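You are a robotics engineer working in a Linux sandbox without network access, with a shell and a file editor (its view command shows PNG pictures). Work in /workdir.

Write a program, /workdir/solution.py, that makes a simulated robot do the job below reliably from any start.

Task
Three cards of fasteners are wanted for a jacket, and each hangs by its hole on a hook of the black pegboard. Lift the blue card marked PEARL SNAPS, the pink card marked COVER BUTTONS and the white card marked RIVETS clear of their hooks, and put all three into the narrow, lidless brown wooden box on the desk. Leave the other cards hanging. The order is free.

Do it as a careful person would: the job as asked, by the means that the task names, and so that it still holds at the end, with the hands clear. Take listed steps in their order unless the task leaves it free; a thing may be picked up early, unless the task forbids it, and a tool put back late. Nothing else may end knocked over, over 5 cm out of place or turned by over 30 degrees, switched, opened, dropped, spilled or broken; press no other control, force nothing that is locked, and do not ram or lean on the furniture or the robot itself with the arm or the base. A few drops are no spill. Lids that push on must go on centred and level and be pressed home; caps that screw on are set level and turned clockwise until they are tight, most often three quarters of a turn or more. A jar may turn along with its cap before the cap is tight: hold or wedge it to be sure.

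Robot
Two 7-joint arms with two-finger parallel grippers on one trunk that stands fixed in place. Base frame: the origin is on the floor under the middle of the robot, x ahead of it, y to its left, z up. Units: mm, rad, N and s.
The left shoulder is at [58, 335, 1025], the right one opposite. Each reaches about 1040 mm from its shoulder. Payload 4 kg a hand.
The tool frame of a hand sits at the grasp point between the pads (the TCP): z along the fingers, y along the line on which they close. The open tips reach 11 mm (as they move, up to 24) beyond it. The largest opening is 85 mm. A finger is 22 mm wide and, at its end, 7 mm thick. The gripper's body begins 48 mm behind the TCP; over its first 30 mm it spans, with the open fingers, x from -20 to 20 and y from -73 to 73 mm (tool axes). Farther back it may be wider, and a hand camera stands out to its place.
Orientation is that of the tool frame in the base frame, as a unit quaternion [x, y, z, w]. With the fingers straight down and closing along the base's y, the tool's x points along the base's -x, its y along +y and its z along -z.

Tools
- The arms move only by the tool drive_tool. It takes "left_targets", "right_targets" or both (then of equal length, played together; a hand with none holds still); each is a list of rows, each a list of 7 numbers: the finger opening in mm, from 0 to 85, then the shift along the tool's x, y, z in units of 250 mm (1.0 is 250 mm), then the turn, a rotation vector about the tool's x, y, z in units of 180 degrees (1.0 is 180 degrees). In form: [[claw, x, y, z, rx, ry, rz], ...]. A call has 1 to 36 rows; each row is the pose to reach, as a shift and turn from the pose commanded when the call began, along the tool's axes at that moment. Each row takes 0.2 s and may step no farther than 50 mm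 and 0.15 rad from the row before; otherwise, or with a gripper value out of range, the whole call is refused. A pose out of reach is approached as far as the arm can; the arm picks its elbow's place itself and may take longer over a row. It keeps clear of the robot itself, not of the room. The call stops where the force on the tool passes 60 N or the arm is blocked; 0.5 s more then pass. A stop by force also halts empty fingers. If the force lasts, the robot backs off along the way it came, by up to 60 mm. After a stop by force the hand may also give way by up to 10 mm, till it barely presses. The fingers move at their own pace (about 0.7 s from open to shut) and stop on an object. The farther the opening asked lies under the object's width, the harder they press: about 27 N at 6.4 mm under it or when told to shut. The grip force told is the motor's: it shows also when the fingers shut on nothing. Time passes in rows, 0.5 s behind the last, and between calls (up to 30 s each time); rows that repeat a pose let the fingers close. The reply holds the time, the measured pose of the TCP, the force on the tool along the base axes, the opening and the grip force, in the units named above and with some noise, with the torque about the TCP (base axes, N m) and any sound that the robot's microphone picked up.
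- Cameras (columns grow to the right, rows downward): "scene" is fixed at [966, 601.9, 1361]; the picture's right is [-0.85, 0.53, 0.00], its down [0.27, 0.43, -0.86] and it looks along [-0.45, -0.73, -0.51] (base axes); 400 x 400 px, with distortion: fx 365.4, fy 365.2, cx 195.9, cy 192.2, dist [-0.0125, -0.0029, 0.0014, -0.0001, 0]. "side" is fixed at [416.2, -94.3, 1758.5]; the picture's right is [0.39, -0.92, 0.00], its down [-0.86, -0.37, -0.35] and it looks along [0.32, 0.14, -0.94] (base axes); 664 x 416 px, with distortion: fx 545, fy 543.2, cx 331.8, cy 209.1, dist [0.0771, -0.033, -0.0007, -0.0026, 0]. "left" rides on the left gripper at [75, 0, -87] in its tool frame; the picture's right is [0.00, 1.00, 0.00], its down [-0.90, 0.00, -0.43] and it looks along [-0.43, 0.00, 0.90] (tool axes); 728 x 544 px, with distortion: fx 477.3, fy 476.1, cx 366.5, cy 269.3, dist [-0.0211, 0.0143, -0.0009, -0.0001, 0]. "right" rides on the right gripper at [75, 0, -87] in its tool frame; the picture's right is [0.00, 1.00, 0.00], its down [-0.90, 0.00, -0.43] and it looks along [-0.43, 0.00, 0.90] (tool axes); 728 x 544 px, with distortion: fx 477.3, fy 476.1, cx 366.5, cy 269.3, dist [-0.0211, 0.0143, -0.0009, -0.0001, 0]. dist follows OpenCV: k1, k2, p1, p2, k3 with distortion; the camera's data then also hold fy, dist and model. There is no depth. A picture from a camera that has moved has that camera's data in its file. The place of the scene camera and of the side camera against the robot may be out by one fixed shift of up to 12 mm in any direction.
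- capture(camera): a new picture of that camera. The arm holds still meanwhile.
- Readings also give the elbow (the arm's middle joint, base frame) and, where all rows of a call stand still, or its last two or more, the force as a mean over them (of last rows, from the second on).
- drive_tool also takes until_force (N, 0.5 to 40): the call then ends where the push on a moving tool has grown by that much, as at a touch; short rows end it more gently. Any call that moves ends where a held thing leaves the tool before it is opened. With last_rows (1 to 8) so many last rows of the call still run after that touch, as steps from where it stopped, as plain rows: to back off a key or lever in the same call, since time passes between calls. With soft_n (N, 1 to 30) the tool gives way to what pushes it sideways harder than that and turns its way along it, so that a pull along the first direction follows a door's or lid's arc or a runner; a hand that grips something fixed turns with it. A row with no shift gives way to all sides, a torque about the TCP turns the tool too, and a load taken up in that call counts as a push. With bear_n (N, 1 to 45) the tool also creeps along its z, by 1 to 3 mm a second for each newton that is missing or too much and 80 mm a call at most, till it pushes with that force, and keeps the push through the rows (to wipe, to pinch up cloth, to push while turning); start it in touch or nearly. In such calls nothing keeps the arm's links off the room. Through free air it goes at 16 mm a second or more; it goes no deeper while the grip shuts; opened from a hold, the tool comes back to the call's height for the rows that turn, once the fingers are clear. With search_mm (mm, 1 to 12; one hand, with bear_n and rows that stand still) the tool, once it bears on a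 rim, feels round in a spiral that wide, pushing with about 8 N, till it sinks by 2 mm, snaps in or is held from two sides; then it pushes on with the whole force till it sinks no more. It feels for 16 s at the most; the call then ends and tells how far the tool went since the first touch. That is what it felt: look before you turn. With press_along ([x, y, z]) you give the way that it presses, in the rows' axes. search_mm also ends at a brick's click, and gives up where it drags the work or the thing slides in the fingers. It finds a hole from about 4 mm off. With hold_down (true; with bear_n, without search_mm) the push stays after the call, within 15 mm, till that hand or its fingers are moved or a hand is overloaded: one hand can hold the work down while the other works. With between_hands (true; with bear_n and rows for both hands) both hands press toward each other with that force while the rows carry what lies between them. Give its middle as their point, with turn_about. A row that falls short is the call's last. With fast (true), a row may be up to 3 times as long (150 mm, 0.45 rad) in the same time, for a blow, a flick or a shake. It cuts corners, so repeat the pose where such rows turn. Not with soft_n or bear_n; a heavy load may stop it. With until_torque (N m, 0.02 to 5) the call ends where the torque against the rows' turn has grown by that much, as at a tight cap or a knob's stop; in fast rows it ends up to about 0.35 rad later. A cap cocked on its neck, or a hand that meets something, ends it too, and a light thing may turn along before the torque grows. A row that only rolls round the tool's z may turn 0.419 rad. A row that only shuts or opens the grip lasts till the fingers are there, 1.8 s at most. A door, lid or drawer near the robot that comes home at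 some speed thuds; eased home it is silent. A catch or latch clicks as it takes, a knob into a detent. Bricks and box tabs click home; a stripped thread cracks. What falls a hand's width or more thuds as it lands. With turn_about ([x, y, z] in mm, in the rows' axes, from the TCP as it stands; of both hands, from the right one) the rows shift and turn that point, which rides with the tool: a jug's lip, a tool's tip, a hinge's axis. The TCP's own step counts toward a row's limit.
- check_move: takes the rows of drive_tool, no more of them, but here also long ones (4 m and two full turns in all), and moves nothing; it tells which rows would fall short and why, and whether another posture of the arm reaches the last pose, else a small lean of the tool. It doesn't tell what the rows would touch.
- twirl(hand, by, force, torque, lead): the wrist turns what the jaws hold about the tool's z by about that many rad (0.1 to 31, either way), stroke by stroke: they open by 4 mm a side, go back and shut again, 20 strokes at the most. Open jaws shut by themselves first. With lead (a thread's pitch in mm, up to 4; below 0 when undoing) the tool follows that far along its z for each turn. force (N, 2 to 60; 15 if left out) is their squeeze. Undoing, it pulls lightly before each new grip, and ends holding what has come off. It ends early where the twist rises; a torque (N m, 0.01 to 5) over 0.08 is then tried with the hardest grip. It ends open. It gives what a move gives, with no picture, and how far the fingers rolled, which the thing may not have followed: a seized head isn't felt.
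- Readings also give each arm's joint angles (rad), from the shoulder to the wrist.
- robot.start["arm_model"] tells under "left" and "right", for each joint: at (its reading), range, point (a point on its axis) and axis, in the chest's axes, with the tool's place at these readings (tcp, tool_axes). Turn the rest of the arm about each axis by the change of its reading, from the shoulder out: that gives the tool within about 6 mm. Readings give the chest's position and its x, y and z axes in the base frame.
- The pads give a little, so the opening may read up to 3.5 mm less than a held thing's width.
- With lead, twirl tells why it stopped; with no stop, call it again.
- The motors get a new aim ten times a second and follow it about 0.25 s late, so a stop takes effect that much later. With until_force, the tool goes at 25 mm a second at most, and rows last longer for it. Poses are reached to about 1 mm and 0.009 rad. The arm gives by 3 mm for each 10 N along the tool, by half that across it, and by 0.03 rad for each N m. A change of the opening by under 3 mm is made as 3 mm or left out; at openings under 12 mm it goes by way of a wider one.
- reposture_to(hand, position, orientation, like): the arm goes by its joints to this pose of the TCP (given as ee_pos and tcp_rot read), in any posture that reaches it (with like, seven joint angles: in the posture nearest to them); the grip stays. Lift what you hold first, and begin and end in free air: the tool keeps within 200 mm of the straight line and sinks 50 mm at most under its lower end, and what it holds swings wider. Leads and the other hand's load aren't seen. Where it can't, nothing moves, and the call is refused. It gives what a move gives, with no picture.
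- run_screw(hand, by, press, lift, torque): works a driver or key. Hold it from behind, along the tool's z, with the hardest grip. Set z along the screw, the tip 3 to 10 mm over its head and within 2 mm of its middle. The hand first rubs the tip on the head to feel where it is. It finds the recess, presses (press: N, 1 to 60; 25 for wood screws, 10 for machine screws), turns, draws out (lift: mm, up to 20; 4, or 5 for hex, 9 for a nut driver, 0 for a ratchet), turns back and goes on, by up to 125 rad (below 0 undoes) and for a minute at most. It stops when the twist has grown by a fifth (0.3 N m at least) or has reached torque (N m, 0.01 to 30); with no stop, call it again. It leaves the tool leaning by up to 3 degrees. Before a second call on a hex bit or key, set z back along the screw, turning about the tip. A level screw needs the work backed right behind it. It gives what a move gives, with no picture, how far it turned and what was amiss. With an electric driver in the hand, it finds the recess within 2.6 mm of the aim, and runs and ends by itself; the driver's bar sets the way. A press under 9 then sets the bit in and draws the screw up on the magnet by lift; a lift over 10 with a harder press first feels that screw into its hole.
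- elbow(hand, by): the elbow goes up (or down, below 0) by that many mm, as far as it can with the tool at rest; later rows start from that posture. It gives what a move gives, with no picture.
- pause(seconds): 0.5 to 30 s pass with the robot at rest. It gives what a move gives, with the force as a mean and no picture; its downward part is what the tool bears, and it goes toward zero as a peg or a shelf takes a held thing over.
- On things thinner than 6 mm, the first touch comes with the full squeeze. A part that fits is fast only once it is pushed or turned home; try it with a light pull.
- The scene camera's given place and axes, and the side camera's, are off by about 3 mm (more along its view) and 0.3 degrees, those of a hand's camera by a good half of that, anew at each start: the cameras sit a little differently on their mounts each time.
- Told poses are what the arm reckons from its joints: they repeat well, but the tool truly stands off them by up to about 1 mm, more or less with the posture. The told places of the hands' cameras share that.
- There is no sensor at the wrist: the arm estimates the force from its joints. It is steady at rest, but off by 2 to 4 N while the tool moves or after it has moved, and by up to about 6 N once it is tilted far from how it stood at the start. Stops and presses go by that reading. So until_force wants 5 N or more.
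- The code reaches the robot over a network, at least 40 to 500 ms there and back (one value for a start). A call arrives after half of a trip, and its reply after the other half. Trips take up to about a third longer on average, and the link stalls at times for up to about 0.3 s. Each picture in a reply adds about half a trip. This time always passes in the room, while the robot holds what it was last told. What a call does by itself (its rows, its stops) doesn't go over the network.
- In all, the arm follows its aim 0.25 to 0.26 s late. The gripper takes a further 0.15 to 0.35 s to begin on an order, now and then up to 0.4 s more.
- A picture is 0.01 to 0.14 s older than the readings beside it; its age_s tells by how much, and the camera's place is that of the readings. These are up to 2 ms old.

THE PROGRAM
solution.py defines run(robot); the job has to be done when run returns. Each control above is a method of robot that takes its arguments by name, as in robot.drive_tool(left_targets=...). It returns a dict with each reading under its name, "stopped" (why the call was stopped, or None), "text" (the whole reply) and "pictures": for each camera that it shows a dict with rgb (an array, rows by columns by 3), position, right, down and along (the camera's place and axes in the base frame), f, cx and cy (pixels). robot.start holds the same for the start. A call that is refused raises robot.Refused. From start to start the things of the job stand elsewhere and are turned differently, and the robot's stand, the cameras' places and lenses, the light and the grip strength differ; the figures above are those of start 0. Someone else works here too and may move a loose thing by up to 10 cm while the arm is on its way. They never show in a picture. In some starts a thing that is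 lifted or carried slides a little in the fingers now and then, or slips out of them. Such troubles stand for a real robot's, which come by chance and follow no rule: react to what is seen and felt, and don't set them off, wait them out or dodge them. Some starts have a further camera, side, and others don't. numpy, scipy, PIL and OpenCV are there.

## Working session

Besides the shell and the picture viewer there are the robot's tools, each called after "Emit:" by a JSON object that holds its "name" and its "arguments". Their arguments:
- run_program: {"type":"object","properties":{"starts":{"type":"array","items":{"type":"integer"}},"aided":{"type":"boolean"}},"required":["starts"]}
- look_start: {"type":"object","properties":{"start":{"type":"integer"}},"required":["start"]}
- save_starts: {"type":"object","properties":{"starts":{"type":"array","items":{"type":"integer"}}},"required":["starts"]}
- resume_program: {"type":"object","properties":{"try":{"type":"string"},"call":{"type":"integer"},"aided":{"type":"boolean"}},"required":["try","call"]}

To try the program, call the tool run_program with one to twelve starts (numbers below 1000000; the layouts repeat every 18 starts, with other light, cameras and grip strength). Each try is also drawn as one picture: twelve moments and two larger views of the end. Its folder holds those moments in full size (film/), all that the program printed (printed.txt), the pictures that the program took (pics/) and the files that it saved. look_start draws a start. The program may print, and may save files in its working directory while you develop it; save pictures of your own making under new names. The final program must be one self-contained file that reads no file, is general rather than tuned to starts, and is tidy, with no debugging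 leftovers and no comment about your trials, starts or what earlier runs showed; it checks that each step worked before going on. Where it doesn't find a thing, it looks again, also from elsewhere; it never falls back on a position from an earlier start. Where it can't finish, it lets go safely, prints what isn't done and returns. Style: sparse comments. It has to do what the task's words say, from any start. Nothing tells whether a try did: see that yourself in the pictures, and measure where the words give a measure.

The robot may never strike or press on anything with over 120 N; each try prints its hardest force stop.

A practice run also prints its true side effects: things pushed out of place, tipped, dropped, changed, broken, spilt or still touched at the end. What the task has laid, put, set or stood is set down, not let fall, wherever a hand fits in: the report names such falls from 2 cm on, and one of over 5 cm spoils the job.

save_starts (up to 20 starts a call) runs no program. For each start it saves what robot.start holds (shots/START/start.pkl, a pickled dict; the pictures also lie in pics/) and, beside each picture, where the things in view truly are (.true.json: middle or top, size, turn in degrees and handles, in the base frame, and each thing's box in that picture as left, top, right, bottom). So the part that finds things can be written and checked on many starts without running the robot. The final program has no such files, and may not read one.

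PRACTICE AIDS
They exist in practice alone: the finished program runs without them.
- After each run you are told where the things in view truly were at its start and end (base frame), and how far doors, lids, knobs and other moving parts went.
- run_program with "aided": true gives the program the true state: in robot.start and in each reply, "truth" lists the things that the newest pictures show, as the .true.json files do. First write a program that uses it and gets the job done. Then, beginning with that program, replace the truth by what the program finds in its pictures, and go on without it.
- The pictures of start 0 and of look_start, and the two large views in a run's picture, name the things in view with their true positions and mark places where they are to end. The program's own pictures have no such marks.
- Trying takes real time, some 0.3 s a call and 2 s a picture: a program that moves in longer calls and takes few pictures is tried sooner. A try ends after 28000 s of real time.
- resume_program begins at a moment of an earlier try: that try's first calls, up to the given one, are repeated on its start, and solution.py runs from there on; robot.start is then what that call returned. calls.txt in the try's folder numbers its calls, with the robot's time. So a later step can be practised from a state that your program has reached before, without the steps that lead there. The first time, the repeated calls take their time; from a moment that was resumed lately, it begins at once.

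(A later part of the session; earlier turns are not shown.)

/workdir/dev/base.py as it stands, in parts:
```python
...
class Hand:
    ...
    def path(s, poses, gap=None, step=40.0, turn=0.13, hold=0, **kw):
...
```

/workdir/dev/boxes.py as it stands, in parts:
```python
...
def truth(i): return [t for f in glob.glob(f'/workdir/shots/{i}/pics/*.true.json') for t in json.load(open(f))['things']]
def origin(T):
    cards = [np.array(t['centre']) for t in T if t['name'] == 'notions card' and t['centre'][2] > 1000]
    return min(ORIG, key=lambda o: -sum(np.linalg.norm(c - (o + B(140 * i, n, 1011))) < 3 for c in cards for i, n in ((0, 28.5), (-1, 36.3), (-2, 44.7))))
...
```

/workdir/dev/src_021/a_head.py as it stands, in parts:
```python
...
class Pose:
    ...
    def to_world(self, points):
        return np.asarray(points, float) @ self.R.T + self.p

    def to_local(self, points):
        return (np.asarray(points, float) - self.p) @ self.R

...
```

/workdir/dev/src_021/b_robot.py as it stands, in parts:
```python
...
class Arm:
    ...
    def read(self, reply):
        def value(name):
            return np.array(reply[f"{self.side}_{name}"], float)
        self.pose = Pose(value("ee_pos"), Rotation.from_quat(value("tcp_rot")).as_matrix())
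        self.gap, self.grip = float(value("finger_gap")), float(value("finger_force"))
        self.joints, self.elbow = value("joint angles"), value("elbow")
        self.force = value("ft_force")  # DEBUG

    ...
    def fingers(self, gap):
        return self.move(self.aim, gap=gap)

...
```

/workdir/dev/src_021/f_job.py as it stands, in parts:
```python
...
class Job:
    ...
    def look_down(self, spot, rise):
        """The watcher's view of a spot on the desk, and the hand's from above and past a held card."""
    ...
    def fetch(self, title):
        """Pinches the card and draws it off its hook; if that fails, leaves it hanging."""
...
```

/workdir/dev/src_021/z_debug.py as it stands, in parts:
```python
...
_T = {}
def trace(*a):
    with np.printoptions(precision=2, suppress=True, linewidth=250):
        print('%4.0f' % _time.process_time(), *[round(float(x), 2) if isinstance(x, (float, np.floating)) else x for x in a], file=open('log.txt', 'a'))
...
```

```bash
cd /workdir && cp dev/solution_021.py solution.py && ls runs/022_start1000/pics && python3 dev/mont.py 2 728 $(ls runs/022_start1000/pics/*.png | tail -4) && cat src/d_find.py src/e_box.py
```

```text
045_left.json
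045_left.png
046_right.json
046_right.png
047_scene.json
047_scene.png
048_side.json
048_side.png
def finger_outline(_eye):
    """The edges of the wide open fingers that the hand's own camera sees, in the tool frame."""
    edges = []
    for s in (-1, 1):
        edges += edge([11, s * 49.25, -24], [11, s * 49.25, 4], [0, s, 0], 3, 1)
        edges += edge([11, s * 44.15, -24], [11, s * 44.15, 4], [0, -s, 0], 3, 1)
        edges += edge([11, s * 44.6, -26.5], [11, s * 48.8, -26.5], [0, 0, -1], 3, 1)
        edges += edge([9, s * 42.6, -26.5], [-5, s * 42.6, -26.5], [0, 0, -1], 1)
        edges += edge([-11, s * 42.6, -18], [-11, s * 42.6, 4], [-1, 0, 0], 2)
    return edges


def mount_error(picture, tool):
    """How far a hand's camera sits from its told place (tool axes), going by the wide open fingers."""
    view = View(picture)
    view.image = np.log(view.image + 0.12)
    seen = fit([view], finger_outline, tool, [shift(a) for a in tool.R.T], (2, 1, 0.5, 0.25, 0.12))
    return -tool.to_local(seen.p)


# ---------------------------------------------------------------- cards

def card_outline(eye, sign=1):
    edges = []
    for axis, pieces in ((0, 6), (1, 4)):
        for s in (-1, 1):
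            across, along = s * np.eye(3)[axis], np.eye(3)[1 - axis] * (CARD[1 - axis] - 3)
            back = (eye @ across > CARD[axis]) == (eye[2] > 0)
            middle = across * CARD + [0, 0, -CARD[2] if back else CARD[2]]
            edges += edge(middle - along, middle + along, across, pieces, sign)
    return edges


def upright(normal):
    """The axes of a card or board that faces this way: right, up, out."""
    return axes(normal * [1, 1, 0], np.cross(UP, normal))


def fit_hanging(views, pose, sizes=(3, 2, 1, 0.5, 0.25)):
    depth = unit(pose.p - views[0].eye.p)
    across = axes(depth, UP).T[:2]
    moves = [shift(across[0]), shift(across[1]), shift(2.5 * depth), spin(UP, 30)]
    return fit(views, card_outline, pose, moves, sizes)


def card_from_corners(view, corners):
    """The upright card whose corners are seen at these pixels, or None if no card looks like that."""
    middle = corners.mean(axis=0)
    ray = view.ray(middle)
    place = view.eye.p + ray * view.focal[0] * math.sqrt(3 * CARD[0] * CARD[1] / cv2.contourArea(corners))
    model = CARD * [[-1, -1, 0], [-1, 1, 0], [1, 1, 0], [1, -1, 0]]

    def posed(q):
        return Pose(q[:3], turn(UP, q[3]) @ upright(-ray))

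    rough = view.project(posed([*place, 0] * np.ones(4)).to_world(model))
    rings = [np.roll(ring, k, axis=0) for ring in (corners, corners[::-1]) for k in range(4)]
    ring = min(rings, key=lambda r: np.linalg.norm(r - rough))
    best = min((least_squares(lambda q: (view.project(posed(q).to_world(model)) - ring).ravel(), [*place, yaw])
                for yaw in (-30, 30)), key=lambda found: found.cost)
    size = np.linalg.norm(ring[0] - ring[2])
    return posed(best.x) if np.abs(best.fun).max() < 1.5 + 0.015 * size and abs(best.x[3]) < 68 else None


def find_cards(view):
    """The upright cards that stand out from a dark ground in one view."""
    bright = np.where(view.hidden, 0, cv2.GaussianBlur(view.rgb, (0, 0), 0.8).max(axis=2))
    found = []
    for level in (75, 105, 140, 175):
        mask = cv2.morphologyEx((bright > level).astype(np.uint8), cv2.MORPH_OPEN, np.ones((3, 3), np.uint8))
        for contour in cv2.findContours(mask, cv2.RETR_LIST, cv2.CHAIN_APPROX_SIMPLE)[0]:
            hull = cv2.convexHull(contour).astype(np.float32)
            area = cv2.contourArea(hull)
            if area < 500 or len(hull) < 4 or cv2.contourArea(contour) < 0.85 * area:
                continue
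            corners = cv2.approxPolyDP(hull, 0.03 * cv2.arcLength(hull, True), True)[:, 0]
            if len(corners) != 4 or any(cv2.pointPolygonTest(hull, view.project(c.p), False) > 0 for c in found):
                continue
            pose = card_from_corners(view, corners)
            if pose is None or not 120 < np.linalg.norm(pose.p - view.eye.p) < 1200:
                continue
            pose = fit_hanging([view], pose, (2, 1.5, 1, 0.5))
            share, seen = support(view, card_outline, pose, 0.25)
            if share >= 0.8 and seen >= 14:
                found.append(pose)
    return found


def fit_held(view, tool, held):
    """Where a pinched card sits in the tool frame, or None if the view doesn't show it there."""
    def outline(eye):
        return card_outline(eye, 0)

    x, y, z = tool.R.T
    guesses = [Pose(held.p, turn([0, 1, 0], deg) @ held.R) for deg in (0, -20, 20)]
    fits = [fit([view], outline, tool @ guess, [shift(x), shift(z), spin(y, 50)], (4, 3, 2, 1, 0.5), 0.3)
            for guess in guesses]
    (share, seen), pose = max(((support(view, outline, pose, 0.12), pose) for pose in fits), key=lambda f: f[0])
    return tool.inverse() @ pose if share >= 0.75 and seen >= 10 else None


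def has_colour(view, card, name):
    face = view.flatten(card, CARD[:2] - 4, 3).reshape(-1, 3)
    face = face[~np.isnan(face[:, 0])]
    if len(face) < 40:
        return False
    red, green, blue = rgb = np.median(face, axis=0)
    return {"blue": blue > 1.06 * red,
            "pink": red > 1.05 * green and green > 0.5 * red and green - blue < 0.6 * (red - green),
            "white": min(rgb) > 0.68 * max(rgb)}[name]


def lettering(title, width):
    """A picture of the title in bold capitals, this many pixels wide, light on dark."""
    sheet = np.zeros((120, 80 * len(title) + 40), np.uint8)
    x = 20
    for letter in title:
        cv2.putText(sheet, letter, (x, 90), cv2.FONT_HERSHEY_SIMPLEX, 3, 255, 11, cv2.LINE_AA)
        x += 26 if letter == " " else cv2.getTextSize(letter, cv2.FONT_HERSHEY_SIMPLEX, 3, 5)[0][0]
    x, y, w, h = cv2.boundingRect(sheet)
    return cv2.resize(sheet[y:y + h, x:x + w], (width, round(0.95 * h * width / w)), interpolation=cv2.INTER_AREA)


def title_match(view, pose, title):
    """How well the words at the head of a card match the title, up to 1."""
    head = pose @ Pose(np.array([0, 34.5, CARD[2]]), turn([1, 0, 0], 180))
    ink = -view.flatten(head, (36, 11), 1 / 3).mean(axis=2)
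    if np.isnan(ink).any():
        return 0.0

    def strokes(image):
        return cv2.GaussianBlur(image - image.mean(axis=1, keepdims=True), (0, 0), 1.5)

    return max(cv2.matchTemplate(strokes(ink)[:, 3:-3], strokes(lettering(title, width).astype(np.float32)),
                                 cv2.TM_CCOEFF_NORMED).max() for width in range(180, 202, 3))


def title_of(view, card, least):
    """The wanted title that a card bears and whose colour it has, or None."""
    return next((title for title, colour in WANTED.items()
                 if has_colour(view, card, colour) and title_match(view, card, title) > least), None)


def board_behind(views, card, R):
    """The plane behind a card on which the pegboard's holes agree between two views, or None."""
    def agreement(plane):
        return likeness(views, plane, (230, 150), 2, 0.72)

    plane = max((Pose(card.p - R[:, 2] * depth, R) for depth in np.arange(6, HOOK_LENGTH, 2.0)), key=agreement)
    for size in (1.0, 0.5):
        plane = max((Pose(plane.p + plane.R[:, 2] * size * i, turn(UP, 0.4 * size * j) @ plane.R)
                     for i in (-1, 0, 1) for j in (-1, 0, 1)), key=agreement)
    return plane if agreement(plane) > 0.4 else None


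# ---------------------------------------------------------------- the box

def box_outline(eye):
    """The near walls' inner edges, which count double, and both edges and the feet of the far walls."""
    inner, rim, floor = BOX - WALL, BOX[2] - 0.8, WALL - BOX[2] + 2
    edges = []
    for axis, pieces in ((0, 4), (1, 8)):
        for s in (-1, 1):
            across, along = s * np.eye(3)[axis], np.eye(3)[1 - axis] * (inner[1 - axis] - 2)

            def line(out, z, sign=0):
                return edge(across * out + UP * z - along, across * out + UP * z + along, -across, pieces, sign)

            if eye @ across > inner[axis] - 4:
                edges += 2 * line(inner[axis] + 0.5, rim)
                continue
            edges += line(BOX[axis] - 0.5, rim) + line(inner[axis] - 2, rim, 1)
            for piece in line(inner[axis], floor):
                at_rim = piece[0] + (eye - piece[0]) * (rim - floor) / (eye[2] - floor)
                if np.all(np.abs(at_rim[:, :2]) < inner[:2]) and np.all(at_rim @ across > 3 - inner[axis]):
                    edges.append(piece)
    return edges


def fit_box(view, pose):
    along, across, turning = shift(pose.R[:, 0]), shift(pose.R[:, 1]), spin(UP, 70)
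    for moves in ([across, turning], [along], [across, turning]):
        pose = fit([view], box_outline, pose, moves, [1.4], 0.1)
    return fit([view], box_outline, pose, [along, across, turning], (1, 0.5), 0.15)


def box_score(view, pose):
    """How well a view bears out a box here, up to 1: crisp edges, and wood all round the rim."""
    corners = (BOX - [WALL / 2, WALL / 2, 0]) * [[-1, -1, 1], [1, -1, 1], [1, 1, 1], [-1, 1, 1]]
    colours = view.sample(pose.to_world([np.linspace(corners[i - 1], corners[i], 20) for i in range(4)]))
    colours = colours[~np.isnan(colours[..., 0])]
    if len(colours) < 40:
        return 0.0
    crisp = np.mean([support(view, box_outline, pose, least)[0] for least in (0.02, 0.04, 0.08)])
    return crisp * wooden(colours).mean()


def wooden(colours):
    red, green, blue = np.moveaxis(colours, -1, 0)
    return (red > 1.12 * green) & (green > 1.12 * blue) & (red > 0.25)


def box_guesses(view, around, radius, count):
    """The likeliest places of the box with its middle at the height of around, best first."""
    step, found = 3.0, []
    for yaw in range(0, 180, 4):
        plane = Pose(around + UP * BOX[2], turn(UP, yaw))
        image = view.flatten(plane, radius + BOX[:2] + 15, step)
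        grey = np.log(image.mean(axis=2) + 0.2)
        wood = np.where(np.isnan(grey), 0.7, wooden(image))
        eye = plane.to_local(view.eye.p)
        place = np.meshgrid(*((np.arange(n) - n // 2) * step for n in grey.shape[::-1]))
        score, brown = 0, 0
        for axis in (0, 1):
            window = [1, 1]
            window[1 - axis] = round(2 * (BOX[1 - axis] - WALL) / step) | 1

            def at(values, out):
                return np.roll(values, -round(out / step), axis=1 - axis)

            rise = np.nan_to_num(np.clip(at(grey, step) - at(grey, -step), -0.3, 0.3))
            rise, timber = cv2.blur(rise, window), cv2.blur(wood, window)
            for s in (-1, 1):
                near = s * (eye[axis] - place[axis]) > BOX[axis] - WALL
                lip = np.where(near, at(rise, s * (BOX[axis] - WALL)), at(rise, s * BOX[axis]))
                score += np.sqrt(np.abs(lip))
                brown += at(timber, s * (BOX[axis] - WALL / 2)) / 4
        middle = np.nan_to_num(grey, nan=np.nanmedian(grey))
        hollow = cv2.blur(middle, (65, 29)) * 65 * 29 - cv2.blur(middle, (57, 23)) * 57 * 23
        hollow = hollow / (65 * 29 - 57 * 23) - cv2.blur(middle, (49, 17))
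        score = (score + 2 * np.minimum(np.abs(hollow), 0.3)) * brown ** 2 * (np.hypot(*place) < radius)
        for _ in range(2):
            _, best, _, (i, j) = cv2.minMaxLoc(score)
            found.append((best, Pose(around + plane.R @ [place[0][j, i], place[1][j, i], 0], plane.R)))
            cv2.circle(score, (i, j), 8, 0, -1)
    guesses = []
    for _, pose in sorted(found, key=lambda f: -f[0]):
        if len(guesses) < count and all(box_moved(pose, other) > 20 for other in guesses):
            guesses.append(pose)
    return guesses


def box_moved(a, b):
    """How far the ends of the box lie apart between two poses."""
    return np.linalg.norm(a.p - b.p) + BOX[0] * abs(a.R[:, 0] @ b.R[:, 1])


def find_box(view, near, radius):
    """The box's pose within radius of the pose near, and its score."""
    fits = [fit_box(view, guess) for guess in [near] + box_guesses(view, near.p, radius, 4)]
    return max(((pose, box_score(view, pose)) for pose in fits), key=lambda found: found[1])


def box_unmoved(before, now, box):
    """Whether two views from one place show an end of the box just the same."""
    ends = [Pose(box.to_world([s * (BOX[0] - 15), 0, BOX[2]]), box.R) for s in (-1, 1)]
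    trace("unmoved?", *[likeness([before, now], end, (36, 60), 1.5) for end in ends])  # DEBUG
    return max(likeness([before, now], end, (36, 60), 1.5) for end in ends) > 0.75


def tint_inside(view, box):
    """The shares of red and of blue, against green, in what lies uppermost in the box."""
    colours = view.flatten(box.shifted(-5 * UP), (55, 22), 3).reshape(-1, 3)
    return np.nanmedian(colours[:, [0, 2]] / (colours[:, [1]] + 0.01), axis=0)
```

View /workdir/dev/v.png

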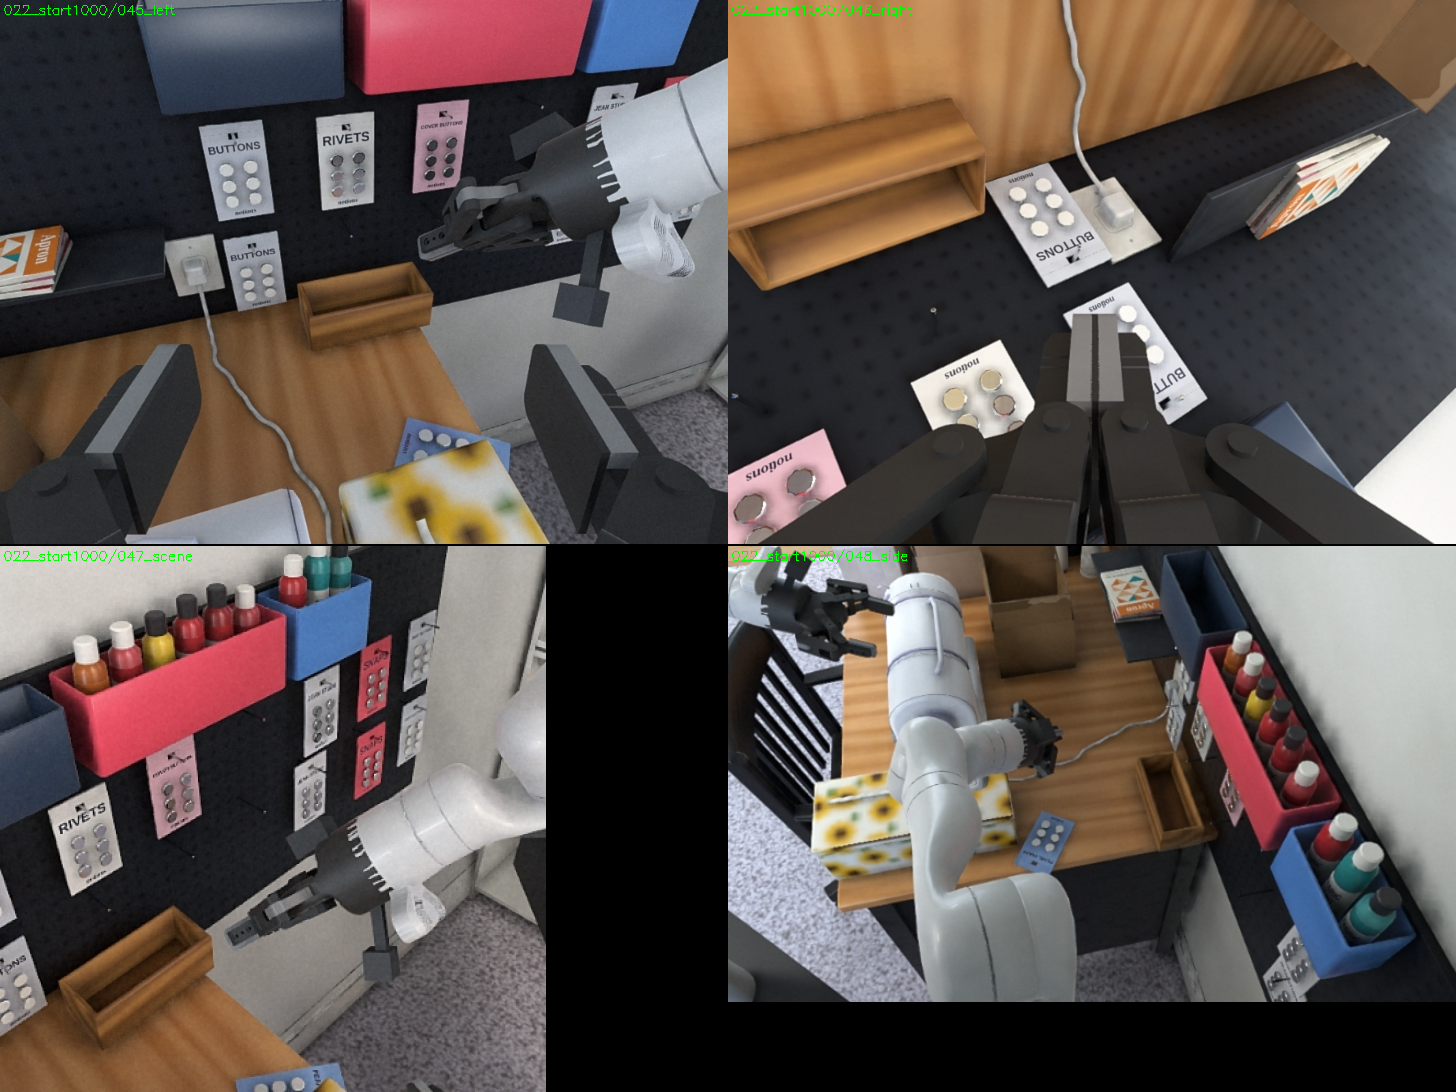

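```bash
cd /workdir && cat build.py src/z_debug.py dev/hack1.py dev/data.py dev/lint.py && wc -l dev/*.py && sed -n 1,200p dev/fake2.py
```

```text
import sys,glob
parts=[open(f).read().strip('\n') for f in sorted(glob.glob('/workdir/src/[a-g]_*.py'))]
s='\n\n\n'.join(parts)+'\n'
if 'final' in sys.argv: s=''.join(l for l in s.splitlines(True) if '# DEBUG' not in l)
else: s+=open('/workdir/src/z_debug.py').read()
open('/workdir/solution.py','w').write(s)


import time as _time
_T = {}
def trace(*a):
    with np.printoptions(precision=2, suppress=True, linewidth=250):
        print('%4.0f' % _time.process_time(), *[round(float(x), 2) if isinstance(x, (float, np.floating)) else x for x in a], file=open('log.txt', 'a'))
def note_truth(job, reply):
    _T.pop('card', None)
    _T['cards'] = []
    for t in reply.get('truth', []):
        if t['name'] == 'carved oak box':
            b = Pose(np.array(t['centre']) + [0, 0, .5], turn(UP, t['yaw']))
            if 'box' in _T and box_moved(b, _T['box']) > 2: trace('   TRUE BOX MOVED', _T['box'].p, b.p, box_moved(b, _T['box']))
            _T['box'] = b
        if t['name'] == 'notions card':
            _T['cards'].append(np.array(t['centre']))
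    trace('pic', list(reply['pictures']), list(reply) if 'k' not in _T else ''); _T['k'] = 1
def box_error(job, p):
    if 'box' not in _T: return ''
    b = _T['box']
    return 'err', np.array([*b.to_local(p.p)[:2], np.degrees(np.arcsin(p.R[:, 0] @ b.R[:, 1] * np.sign(p.R[:, 0] @ b.R[:, 0])))])
def card_error(job, card, plane):
    if not _T['cards']: return ''
    c = min(_T['cards'], key=lambda c: np.linalg.norm(c - card.p))
    return 'err', (card.p - c) @ job.board.R
def held_error(job, held):
    if not _T['cards']: return ''
    c = min(_T['cards'], key=lambda c: np.linalg.norm(c - job.hand.pose.p))
    return 'true', job.hand.pose.to_local(c)


# dev only: corrupt the program's beliefs to exercise its recovery paths
_lay0, _pinch0, _stands0 = Job.lay, Job.plan_pinch, Job.box_stands
_H = {'lay': 0, 'pinch': 0, 'lie': 0}
def _lay(self):
    _H['lay'] += 1
    b = self.box
    if _H['lay'] == 1:
        self.boxes[-1] = Pose(b.p + self.board.R @ [-75, 0, -45], turn(UP, 20) @ b.R)
        self.watched.image = np.roll(self.watched.image, 40, axis=1)
    if _H['lay'] == 2:
        self.boxes[-1] = Pose(b.to_world([45, 0, 0]), b.R); _H['lie'] = 2
        self.watched.image = np.roll(self.watched.image, 30, axis=1)
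    if _H['lay'] == 3:
        self.boxes[-1] = Pose(b.p + self.board.R @ [-90, 0, 0], b.R); _H['lie'] = 2
        self.watched.image = np.roll(self.watched.image, 30, axis=1)
    trace('HACK lay', _H)
    _lay0(self)
def _stands(self, view):
    if _H['lie']:
        _H['lie'] -= 1
        return True
    return _stands0(self, view)
def _pinch(self, card, others):
    _H['pinch'] += 1
    if _H['pinch'] == 3: card = card.shifted(self.board.R @ [0, 0, 22])
    return _pinch0(self, card, others)
Job.lay, Job.plan_pinch, Job.box_stands = _lay, _pinch, _stands
import sys,glob,json,pickle,re,time,numpy as np,cv2
sys.path.insert(0,'/workdir/dev')
from tools import load
from boxes import truth,origin,B,U,N
from mont import mont
np.set_printoptions(precision=1,suppress=True,linewidth=200)
def trace(*a): print(*a)
for f in ['a_head','b_robot','c_see']+[g.split('/')[-1][:-3] for g in sorted(glob.glob('/workdir/src/[de]_*.py'))]:
    exec(compile(open(f'/workdir/src/{f}.py').read(),f,'exec'))
def eye_of(c): return Pose(np.array(c['position']),np.column_stack([c['right'],c['down'],c['along']]))
def told_mount(s,h):
    st=pickle.load(open(f'/workdir/shots/{s}/start.pkl','rb'))
    return Pose(np.array(st[h+'_ee_pos']),Rotation.from_quat(st[h+'_tcp_rot']).as_matrix()).inverse()@eye_of(st['pictures'][h])
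def tool_of(path):
    s=int(re.search(r'(?:start|shots/)(\d+)/',path)[1]); h=path.split('_')[-1][:-4]
    return eye_of(load(path))@(told_mount(s,h) if glob.glob(f"/workdir/shots/{s}/start.pkl") else HAND_CAMERA).inverse()
def view(path,gap=85,extra=(),off=np.zeros(3),hide=True):
    c=load(path); hid=list(extra); sh=0
    if path.endswith(('left.png','right.png')):
        t=tool_of(path); sh=t.R@off
        if hide: hid.append(carried(hand_balls(gap),t))
    v=View(c,sh)
    for b in hid: v.hide(b)
    return v
def pics(run): return [f for f in sorted(glob.glob(f'/workdir/runs/{run}/pics/*.png')) if '/000_' not in f]
def truebox(s):
    b=[t for t in truth(s%18) if t['name']=='carved oak box'][0]; return Pose(np.array(b['centre'])+[0,0,.5],turn(UP,b['yaw']))
def trueboard(s): return Pose(origin(truth(s%18)),np.column_stack([U,UP,N]))
LOOK=(0,1,2,7,9,10,13,17)
def show(a): return np.nan_to_num(a*100)[:,:,::-1].clip(0,255).astype(np.uint8)
import ast,re,collections
s=open('/workdir/solution.py').read(); t=ast.parse(s)
words=collections.Counter(re.findall(r'[A-Za-z_]\w*',s))
for n in ast.walk(t):
    if isinstance(n,(ast.FunctionDef,ast.ClassDef)) and words[n.name]<2 and not n.name.startswith('__') and n.name!='run': print('unused def',n.name)
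    if isinstance(n,(ast.Import,ast.ImportFrom)):
        for a in n.names:
            if words[a.asname or a.name]<2: print('unused import',a.name)
    if isinstance(n,ast.FunctionDef):
        st={x.id for x in ast.walk(n) if isinstance(x,ast.Name) and isinstance(x.ctx,ast.Store)}|{a.arg for a in n.args.args}
        ld={x.id for x in ast.walk(n) if isinstance(x,ast.Name) and isinstance(x.ctx,ast.Load)}
        for v in st-ld-{'_','self'}: print('unused var',n.name,v)
for n in t.body:
    if isinstance(n,ast.Assign):
        for x in ast.walk(n.targets[0]):
            if isinstance(x,ast.Name) and words[x.id]<2: print('unused const',x.id)
for a in set(re.findall(r'self\.(\w+)',s)):
    if len(re.findall(r'\.'+a+r'\b',s))<2 and words[a]<2: print('attr once',a)
for i,l in enumerate(s.splitlines(),1):
    if len(l)>120: print('long',i,len(l))
print(len(s.splitlines()),'lines', 'trace' in s, 'truth' in s)
    60 dev/base.py
    14 dev/boxes.py
    30 dev/data.py
    10 dev/dbg.py
    22 dev/e1.py
    22 dev/e10.py
    25 dev/e11.py
    14 dev/e12.py
    25 dev/e13.py
    10 dev/e14.py
    15 dev/e2.py
    12 dev/e3.py
    26 dev/e4.py
    15 dev/e5.py
    16 dev/e6.py
    11 dev/e7.py
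    13 dev/e8.py
    10 dev/e9.py
    32 dev/fake.py
    58 dev/fake2.py
    19 dev/g1.py
    29 dev/hack1.py
    35 dev/kin.py
    21 dev/lint.py
    70 dev/m1.py
    59 dev/model.py
    12 dev/mont.py
    10 dev/rnd.py
  1136 dev/solution_021.py
    14 dev/sum.py
    13 dev/t1.py
    14 dev/t2.py
    41 dev/t3.py
    24 dev/t4.py
    21 dev/t5.py
    34 dev/t6.py
     9 dev/t7.py
    11 dev/t8.py
    29 dev/tools.py
    25 dev/tops.py
    18 dev/why.py
  2084 total
# kinematic stand-in with perception stubs, to shake out logic and planning errors offline
import pickle, json, glob, sys, numpy as np, math, time, traceback
from scipy.spatial.transform import Rotation
sys.path.insert(0,'/workdir/dev')
from boxes import truth,origin,B,U,N
S={'__name__':'sol'}; exec(compile(open('/workdir/solution.py').read(),'/workdir/solution.py','exec'),S)
Pose,UP,turn=S['Pose'],S['UP'],S['turn']
np.set_printoptions(precision=1,suppress=True,linewidth=200)
class Fake:
    class Refused(Exception): pass
    def __init__(s,i,box=None):
        s.start=pickle.load(open(f'/workdir/shots/{i}/start.pkl','rb'))
        s.st=dict(s.start); s.arms={k:S['Arm'](s,k) for k in ('left','right')}
        T=truth(i%18); s.board=Pose(origin(T),np.column_stack([U,UP,N]))
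        b=[t for t in T if t['name']=='carved oak box'][0]; s.box=Pose(np.array(b['centre'])+[0,0,.5],turn(UP,b['yaw']))
        if box is not None: s.box=Pose(s.board.to_world([box[0],793.5,box[1]]),turn(UP,box[2]))
        s.cards={t:Pose(s.board.to_world([u,z,n]),s.board.R) for t,u,z,n in (('PEARL SNAPS',0,1011,28.5),('COVER BUTTONS',-140,1011,36.3),('RIVETS',-280,1011,44.7),('a',140,1011,45),('b',-420,1011,28),('c',140,852,30))}
        bl=S['block']; s.things={'sew':[bl(s.board,[-395,760,402],[-245,890,752])],'mach':[bl(s.board,[-800,760,440],[-410,1075,620])],
          'board':[bl(s.board,[-900,0,-100],[900,2000,0])],'tray':[bl(s.board,[-900,1108,0],[240,1285,83])],'nb':[bl(s.cards['a'],-S['CARD'],S['CARD'])]}
        s.least={}; s.pics=0; s.calls=0
    def drive_tool(s,left_targets=None,right_targets=None,**kw):
        k='left' if left_targets else 'right'; rows=np.array(left_targets or right_targets); a=s.arms[k]
        assert len(rows)<=36; s.calls+=1
        prev=base=a.aim
        for r in rows:
            p=base@Pose(r[1:4]*250,Rotation.from_rotvec(r[4:]*math.pi).as_matrix())
            d,an=prev.apart(p); assert d<=50 and an<=.15,(d,an); prev=p
            q,e,w=a.posture(p,.24); q[[4,6]]=(a.joints+S['wrap'](q-a.joints))[[4,6]]; a.joints=q
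            balls=np.vstack([S['carried'](S['hand_balls'](r[0]),p),S['beads'](e,w,55,40)]); s.least['elb']=min(s.least.get('elb',999),round(S['clearance'](np.array([[*a.posture(p,.55)[1],70]]),s.things['tray'])))
            for n,b in s.things.items(): s.least[n]=min(s.least.get(n,999),round(S['clearance'](balls,b)))
            s.least['slack']=min(s.least.get('slack',9),round(float(a.slack(q)),2))
        a.aim=p; s.st['t']+=.2*len(rows)+.7; g=max(3,rows[-1][0])
        s.st.update({k+'_ee_pos':p.p,k+'_tcp_rot':Rotation.from_matrix(p.R).as_quat(),k+'_joint angles':q,k+'_elbow':e,k+'_finger_gap':g,k+'_finger_force':25 if g==3 else 0})
        return dict(s.st)
    def capture(s,camera):
        s.pics+=1; e=s.arms[camera].aim@S['HAND_CAMERA']; pic=dict(s.start['pictures'][camera],position=e.p,right=e.R[:,0],down=e.R[:,1],along=e.R[:,2])
        return dict(s.st,pictures={camera:pic})
def stubs(f):
    S.update(mount_error=lambda *a:np.zeros(3),find_cards=lambda v:list(f.cards.values()),
      title_of=lambda v,c,l:next((t for t,p in f.cards.items() if p is c and len(t)>1),None),
      fit_hanging=lambda v,c,s:c,support=lambda *a:(1,20),board_behind=lambda v,c,R:Pose(c.p-N*f.board.to_local(c.p)[2],f.board.R),
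      find_box=lambda *a:(f.box,np.float64(.8)),fit_box=lambda *a:f.box,box_score=lambda *a:.8,fit_held=lambda v,t,h:h)
    def colour(v,b): return np.array([len(f.cards),0.])
    S.update(tint_inside=colour,box_unmoved=lambda *a:True)
    if 'fetch0' not in S: S['fetch0']=S['Job'].fetch
    def fetch(s,title):
        S['fetch0'](s,title); f.cards.pop(title); f.last=S['WANTED'][title]
    S['Job'].fetch=fetch
def one(i,box=None,quiet=True):
    out=[]
    S['trace']=(lambda *a: out.append(a)) if quiet else print
    S['print']=lambda *a: out.append(('PRINT',*a))
    f=Fake(i,box); stubs(f); t=time.time()
    try: S['run'](f)
    except Exception: traceback.print_exc()
    print(i,box or '',round(f.st['t']),'s',f.pics,f.calls,'cpu',round(time.time()-t),f.least,[int(a[1]) for a in out if a[0]=='pinch'],[(*a[1].__dict__.values(),round(a[2])) for a in out if a[0]=='laying'][:1],[str(a[1]) for a in out if a[0]=='PRINT' or 'trouble' in a[0]],flush=True)
if __name__=='__main__':
    for i in map(int,sys.argv[2:]): one(i,None,sys.argv[1]=='q')
```

```bash
cd /workdir && cat > dev/hack2.py <<'EOF'


# dev only: lets cards fall at a random point of the carry
_play0, _fetch0 = Arm.play, Job.fetch
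_H = {'left': None, 'job': None, 'seen': set()}
def _fetch(self, title):
    _fetch0(self, title)
    if title in _H['seen']: return
    _H['seen'].add(title)
    if 'rng' not in _H: _H['rng'] = np.random.default_rng(int(abs(self.box.p[0] * 1000)))
    _H['job'], _H['left'] = self, int(_H['rng'].integers(1, 24))
def _play(self, path, gaps, **options):
    job = _H['job']
    if self.held is not None and _H['left'] is not None:
        for i, pose in enumerate(path):
            if job.board.to_local((pose @ self.held).p)[0] < job.board.to_local(job.box.p)[0] + 45:
                _H['left'] -= 1
            if _H['left'] <= 0 or options:
                _H['left'] = None
                n = min(len(path), i + 3)
                _play0(self, path[:n], gaps[:i] + [12] * (n - i))
                trace('HACK drop at', job.board.to_local((self.aim @ self.held).p), 'box', job.board.to_local(job.box.p))
                _play0(self, [self.aim], [12]); _play0(self, [self.aim], [0])
                return False
    return _play0(self, path, gaps, **options)
Arm.play, Job.fetch = _play, _fetch
EOF
cat > dev/hack2b.py <<'EOF'
def _bring(self, title):
    try:
        self.fetch(title); self.lay()
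    except Trouble as e: trace('trouble', e)
    self.hand.held = None; self.hand.fingers(85)
    spot = self.board.to_local(self.box.p)
    for s in (self.box.p, self.board.to_world([spot[0] + 20, spot[1] - 30, 270])):
        try: self.look_down(s, 420)
        except Trouble as e: trace('trouble', e)
    for t in _T['all']:
        if t['name'] == 'notions card' and t['centre'][2] < 845 or 'oak' in t['name']: trace('TRUE', title, self.board.to_local(t['centre']), t)
Job.bring = _bring
EOF
python3 - <<'EOF'
s=open('/workdir/src/z_debug.py').read()
s=s.replace("    _T['cards'] = []\n","    _T['cards'] = []\n    _T['all'] = reply.get('truth', [])\n    import json; json.dump({'t': reply['t'], 'cam': list(reply['pictures']), 'truth': _T['all']}, open('truth.jsonl', 'a'), default=lambda o: np.asarray(o).tolist()); open('truth.jsonl', 'a').write('\\n')\n")
open('/workdir/src/z_debug.py','w').write(s)
EOF
python3 build.py && cat dev/hack2.py dev/hack2b.py >> solution.py && python3 -c "import ast;ast.parse(open('solution.py').read())" && cat dev/boxes.py dev/tools.py dev/lg.sh dev/sum.py && python3 - <<'EOF'
import sys; sys.path.insert(0,'/workdir/dev')
from boxes import *
import numpy as np
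for i in range(18):
    T=truth(i); o=origin(T); b=[t for t in T if t['name']=='carved oak box'][0]
    print(i, np.round(o[:2]), round((np.array(b['centre'])-o)@U), round((np.array(b['centre'])-o)@N), b['yaw'])
EOF
```

```text
import json,glob,numpy as np
U = np.array([-1,-1,0])/2**.5; N=np.array([-1,1,0])/2**.5; UP=np.array([0,0,1.])
def B(u,n,z): return u*U+n*N+z*UP
ORIG = [B(-250.3,-737,0),B(-199.4,-737,0),B(-249.6,-787,0),B(-200.1,-787,0),B(-200.1,-686.8,0)]
def truth(i): return [t for f in glob.glob(f'/workdir/shots/{i}/pics/*.true.json') for t in json.load(open(f))['things']]
def origin(T):
    cards = [np.array(t['centre']) for t in T if t['name'] == 'notions card' and t['centre'][2] > 1000]
    return min(ORIG, key=lambda o: -sum(np.linalg.norm(c - (o + B(140 * i, n, 1011))) < 3 for c in cards for i, n in ((0, 28.5), (-1, 36.3), (-2, 44.7))))
if __name__=='__main__':
  for i in range(18):
    T=truth(i); o=origin(T); b=[t for t in T if t['name']=='carved oak box'][0]
    d=np.array(b['centre'])-o; a=np.radians(b['yaw']); e=np.array([np.cos(a),np.sin(a),0]); s=np.cross(UP,e)
    nmin=d@N-95*abs(e@N)-42.5*abs(s@N)
    print(i,np.round([o@U,o@N]),b['centre'],b['yaw'],'u,n',np.round([d@U,d@N]),'angle to N',round(np.degrees(np.arccos(abs(e@N)))),'nmin',round(nmin), 'side' if glob.glob(f'/workdir/shots/{i}/pics/*side.png') else '')
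import json, numpy as np, cv2
U = np.array([-1,-1,0])/2**.5; N=np.array([-1,1,0])/2**.5
def load(path):
    c=json.load(open(path.replace('.png','.json')))
    c={k:(np.array(v) if isinstance(v,list) else v) for k,v in c.items()}
    c['rgb']=cv2.imread(path)[:,:,::-1].copy(); return c
def K(c): return np.array([[c['f'],0,c['cx']],[0,c['fy'],c['cy']],[0,0,1.]])
def ray(c,px):
    x,y=cv2.undistortPoints(np.array([[px]],float),K(c),c['dist'])[0,0]
    d=c['along']+x*c['right']+y*c['down']; return d/np.linalg.norm(d)
def tri(obs):
    A=np.zeros((3,3));b=np.zeros(3)
    for c,px in obs:
        d=ray(c,px);M=np.eye(3)-np.outer(d,d);A+=M;b+=M@c['position']
    p=np.linalg.solve(A,b)
    e=[np.linalg.norm(np.cross(p-c['position'],ray(c,px))) for c,px in obs]
    return p,np.round(e,1)
def unz(p): return np.round([p@U,p@N,p[2]],1)
def onplane(c,px,n,d):
    r=ray(c,px); return c['position']+r*(d-c['position']@n)/(r@n)
def crop(path,x0,y0,w,h,k=5,gamma=1):
    im=cv2.imread(path)[y0:y0+h,x0:x0+w]
    im=(255*(im/255.)**gamma).astype(np.uint8)
    im=cv2.resize(im,None,fx=k,fy=k,interpolation=cv2.INTER_CUBIC)
    for x in range((x0+19)//20*20,x0+w,20):
        X=int((x-x0+.5)*k);cv2.line(im,(X,0),(X,8),(0,255,0),1);cv2.putText(im,str(x),(X-12,20),0,.4,(0,255,0),1)
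    for y in range((y0+19)//20*20,y0+h,20):
        Y=int((y-y0+.5)*k);cv2.line(im,(0,Y),(8,Y),(0,255,0),1);cv2.putText(im,str(y),(10,Y+4),0,.4,(0,255,0),1)
    return im
#!/bin/bash
grep -v -E '^ *[0-9]+ (right|left|pic) ' runs/$1/log.txt | sed -e "s/array//g; s/  */ /g" | cut -c1-${2:-150}
import sys,re,glob,numpy as np
for d in sorted(glob.glob(f'/workdir/runs/{sys.argv[1]}*')):
    L=open(d+'/log.txt').read().splitlines(); o={}
    num=lambda s:[float(x) for x in re.findall(r'-?\d+\.?\d*(?:e-?\d+)?',s)]
    def col(key): return [num(l.split(key,1)[1]) for l in L if re.match(r' *\d+ '+re.escape(key),l)]
    box=col('box True'); card=col('card'); held=col('held [' ); un=col('unmoved?'); pin=col('pinch'); ins=col('inside')
    mv=[l for l in L if re.match(r' *\d+ right \d',l)]
    F=[np.linalg.norm(num(re.findall(r'\[([^\]]*)\]',l)[2])) for l in mv]
    off=[float(re.search(r'off (\S+)',l)[1]) for l in mv]
    stops=[l.rsplit(']',1)[1].split(None,2)[2][:25] for l in mv if len(l.rsplit(']',1)[1].split())>2]
    s=f"{d.split('/')[-1]} guess {col('box guess')[0][-1]} box {[b[3] for b in box]}"
    if box and len(box[0])>4: s+=f" boxerr {np.abs([b[4:7] for b in box]).max(0)}"
    s+=f" n0 {[c[8] if len(c)>=12 else None for c in card]} th {[int(p[0]) for p in pin]} faces {len(col('face'))} noheld {sum('held None' in l for l in L)} heldrot {max([abs(h[5]) for h in held] or [0])} unm {min([max(u) for u in un] or [9])} tint {[round(float(np.hypot(i[0]-i[2],i[1]-i[3])),2) for i in ins]} F {max(F):.0f} off {max(off)} {stops} {[l.split(None,1)[1][:70] for l in L if 'trouble' in l or 'MOVED' in l]}"
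    print(s)
0 [ 698. -344.] -326 271 -41.0
1 [ 662. -380.] -267 166 -75.0
2 [ 733. -380.] -282 151 49.0
3 [ 698. -415.] -274 243 -43.0
4 [ 662. -380.] -314 187 110.0
5 [ 627. -344.] -264 217 157.0
6 [ 698. -344.] -250 192 131.0
7 [ 627. -344.] -288 144 83.0
8 [ 662. -380.] -264 276 120.0
9 [ 698. -415.] -271 284 162.0
10 [ 662. -380.] -269 91 45.0
11 [ 662. -380.] -270 204 -40.0
12 [ 662. -380.] -291 190 -159.0
13 [ 733. -380.] -311 281 102.0
14 [ 698. -415.] -269 237 -72.0
15 [ 662. -380.] -298 180 -176.0
16 [ 698. -344.] -283 190 -19.0
17 [ 627. -344.] -286 151 112.0
```

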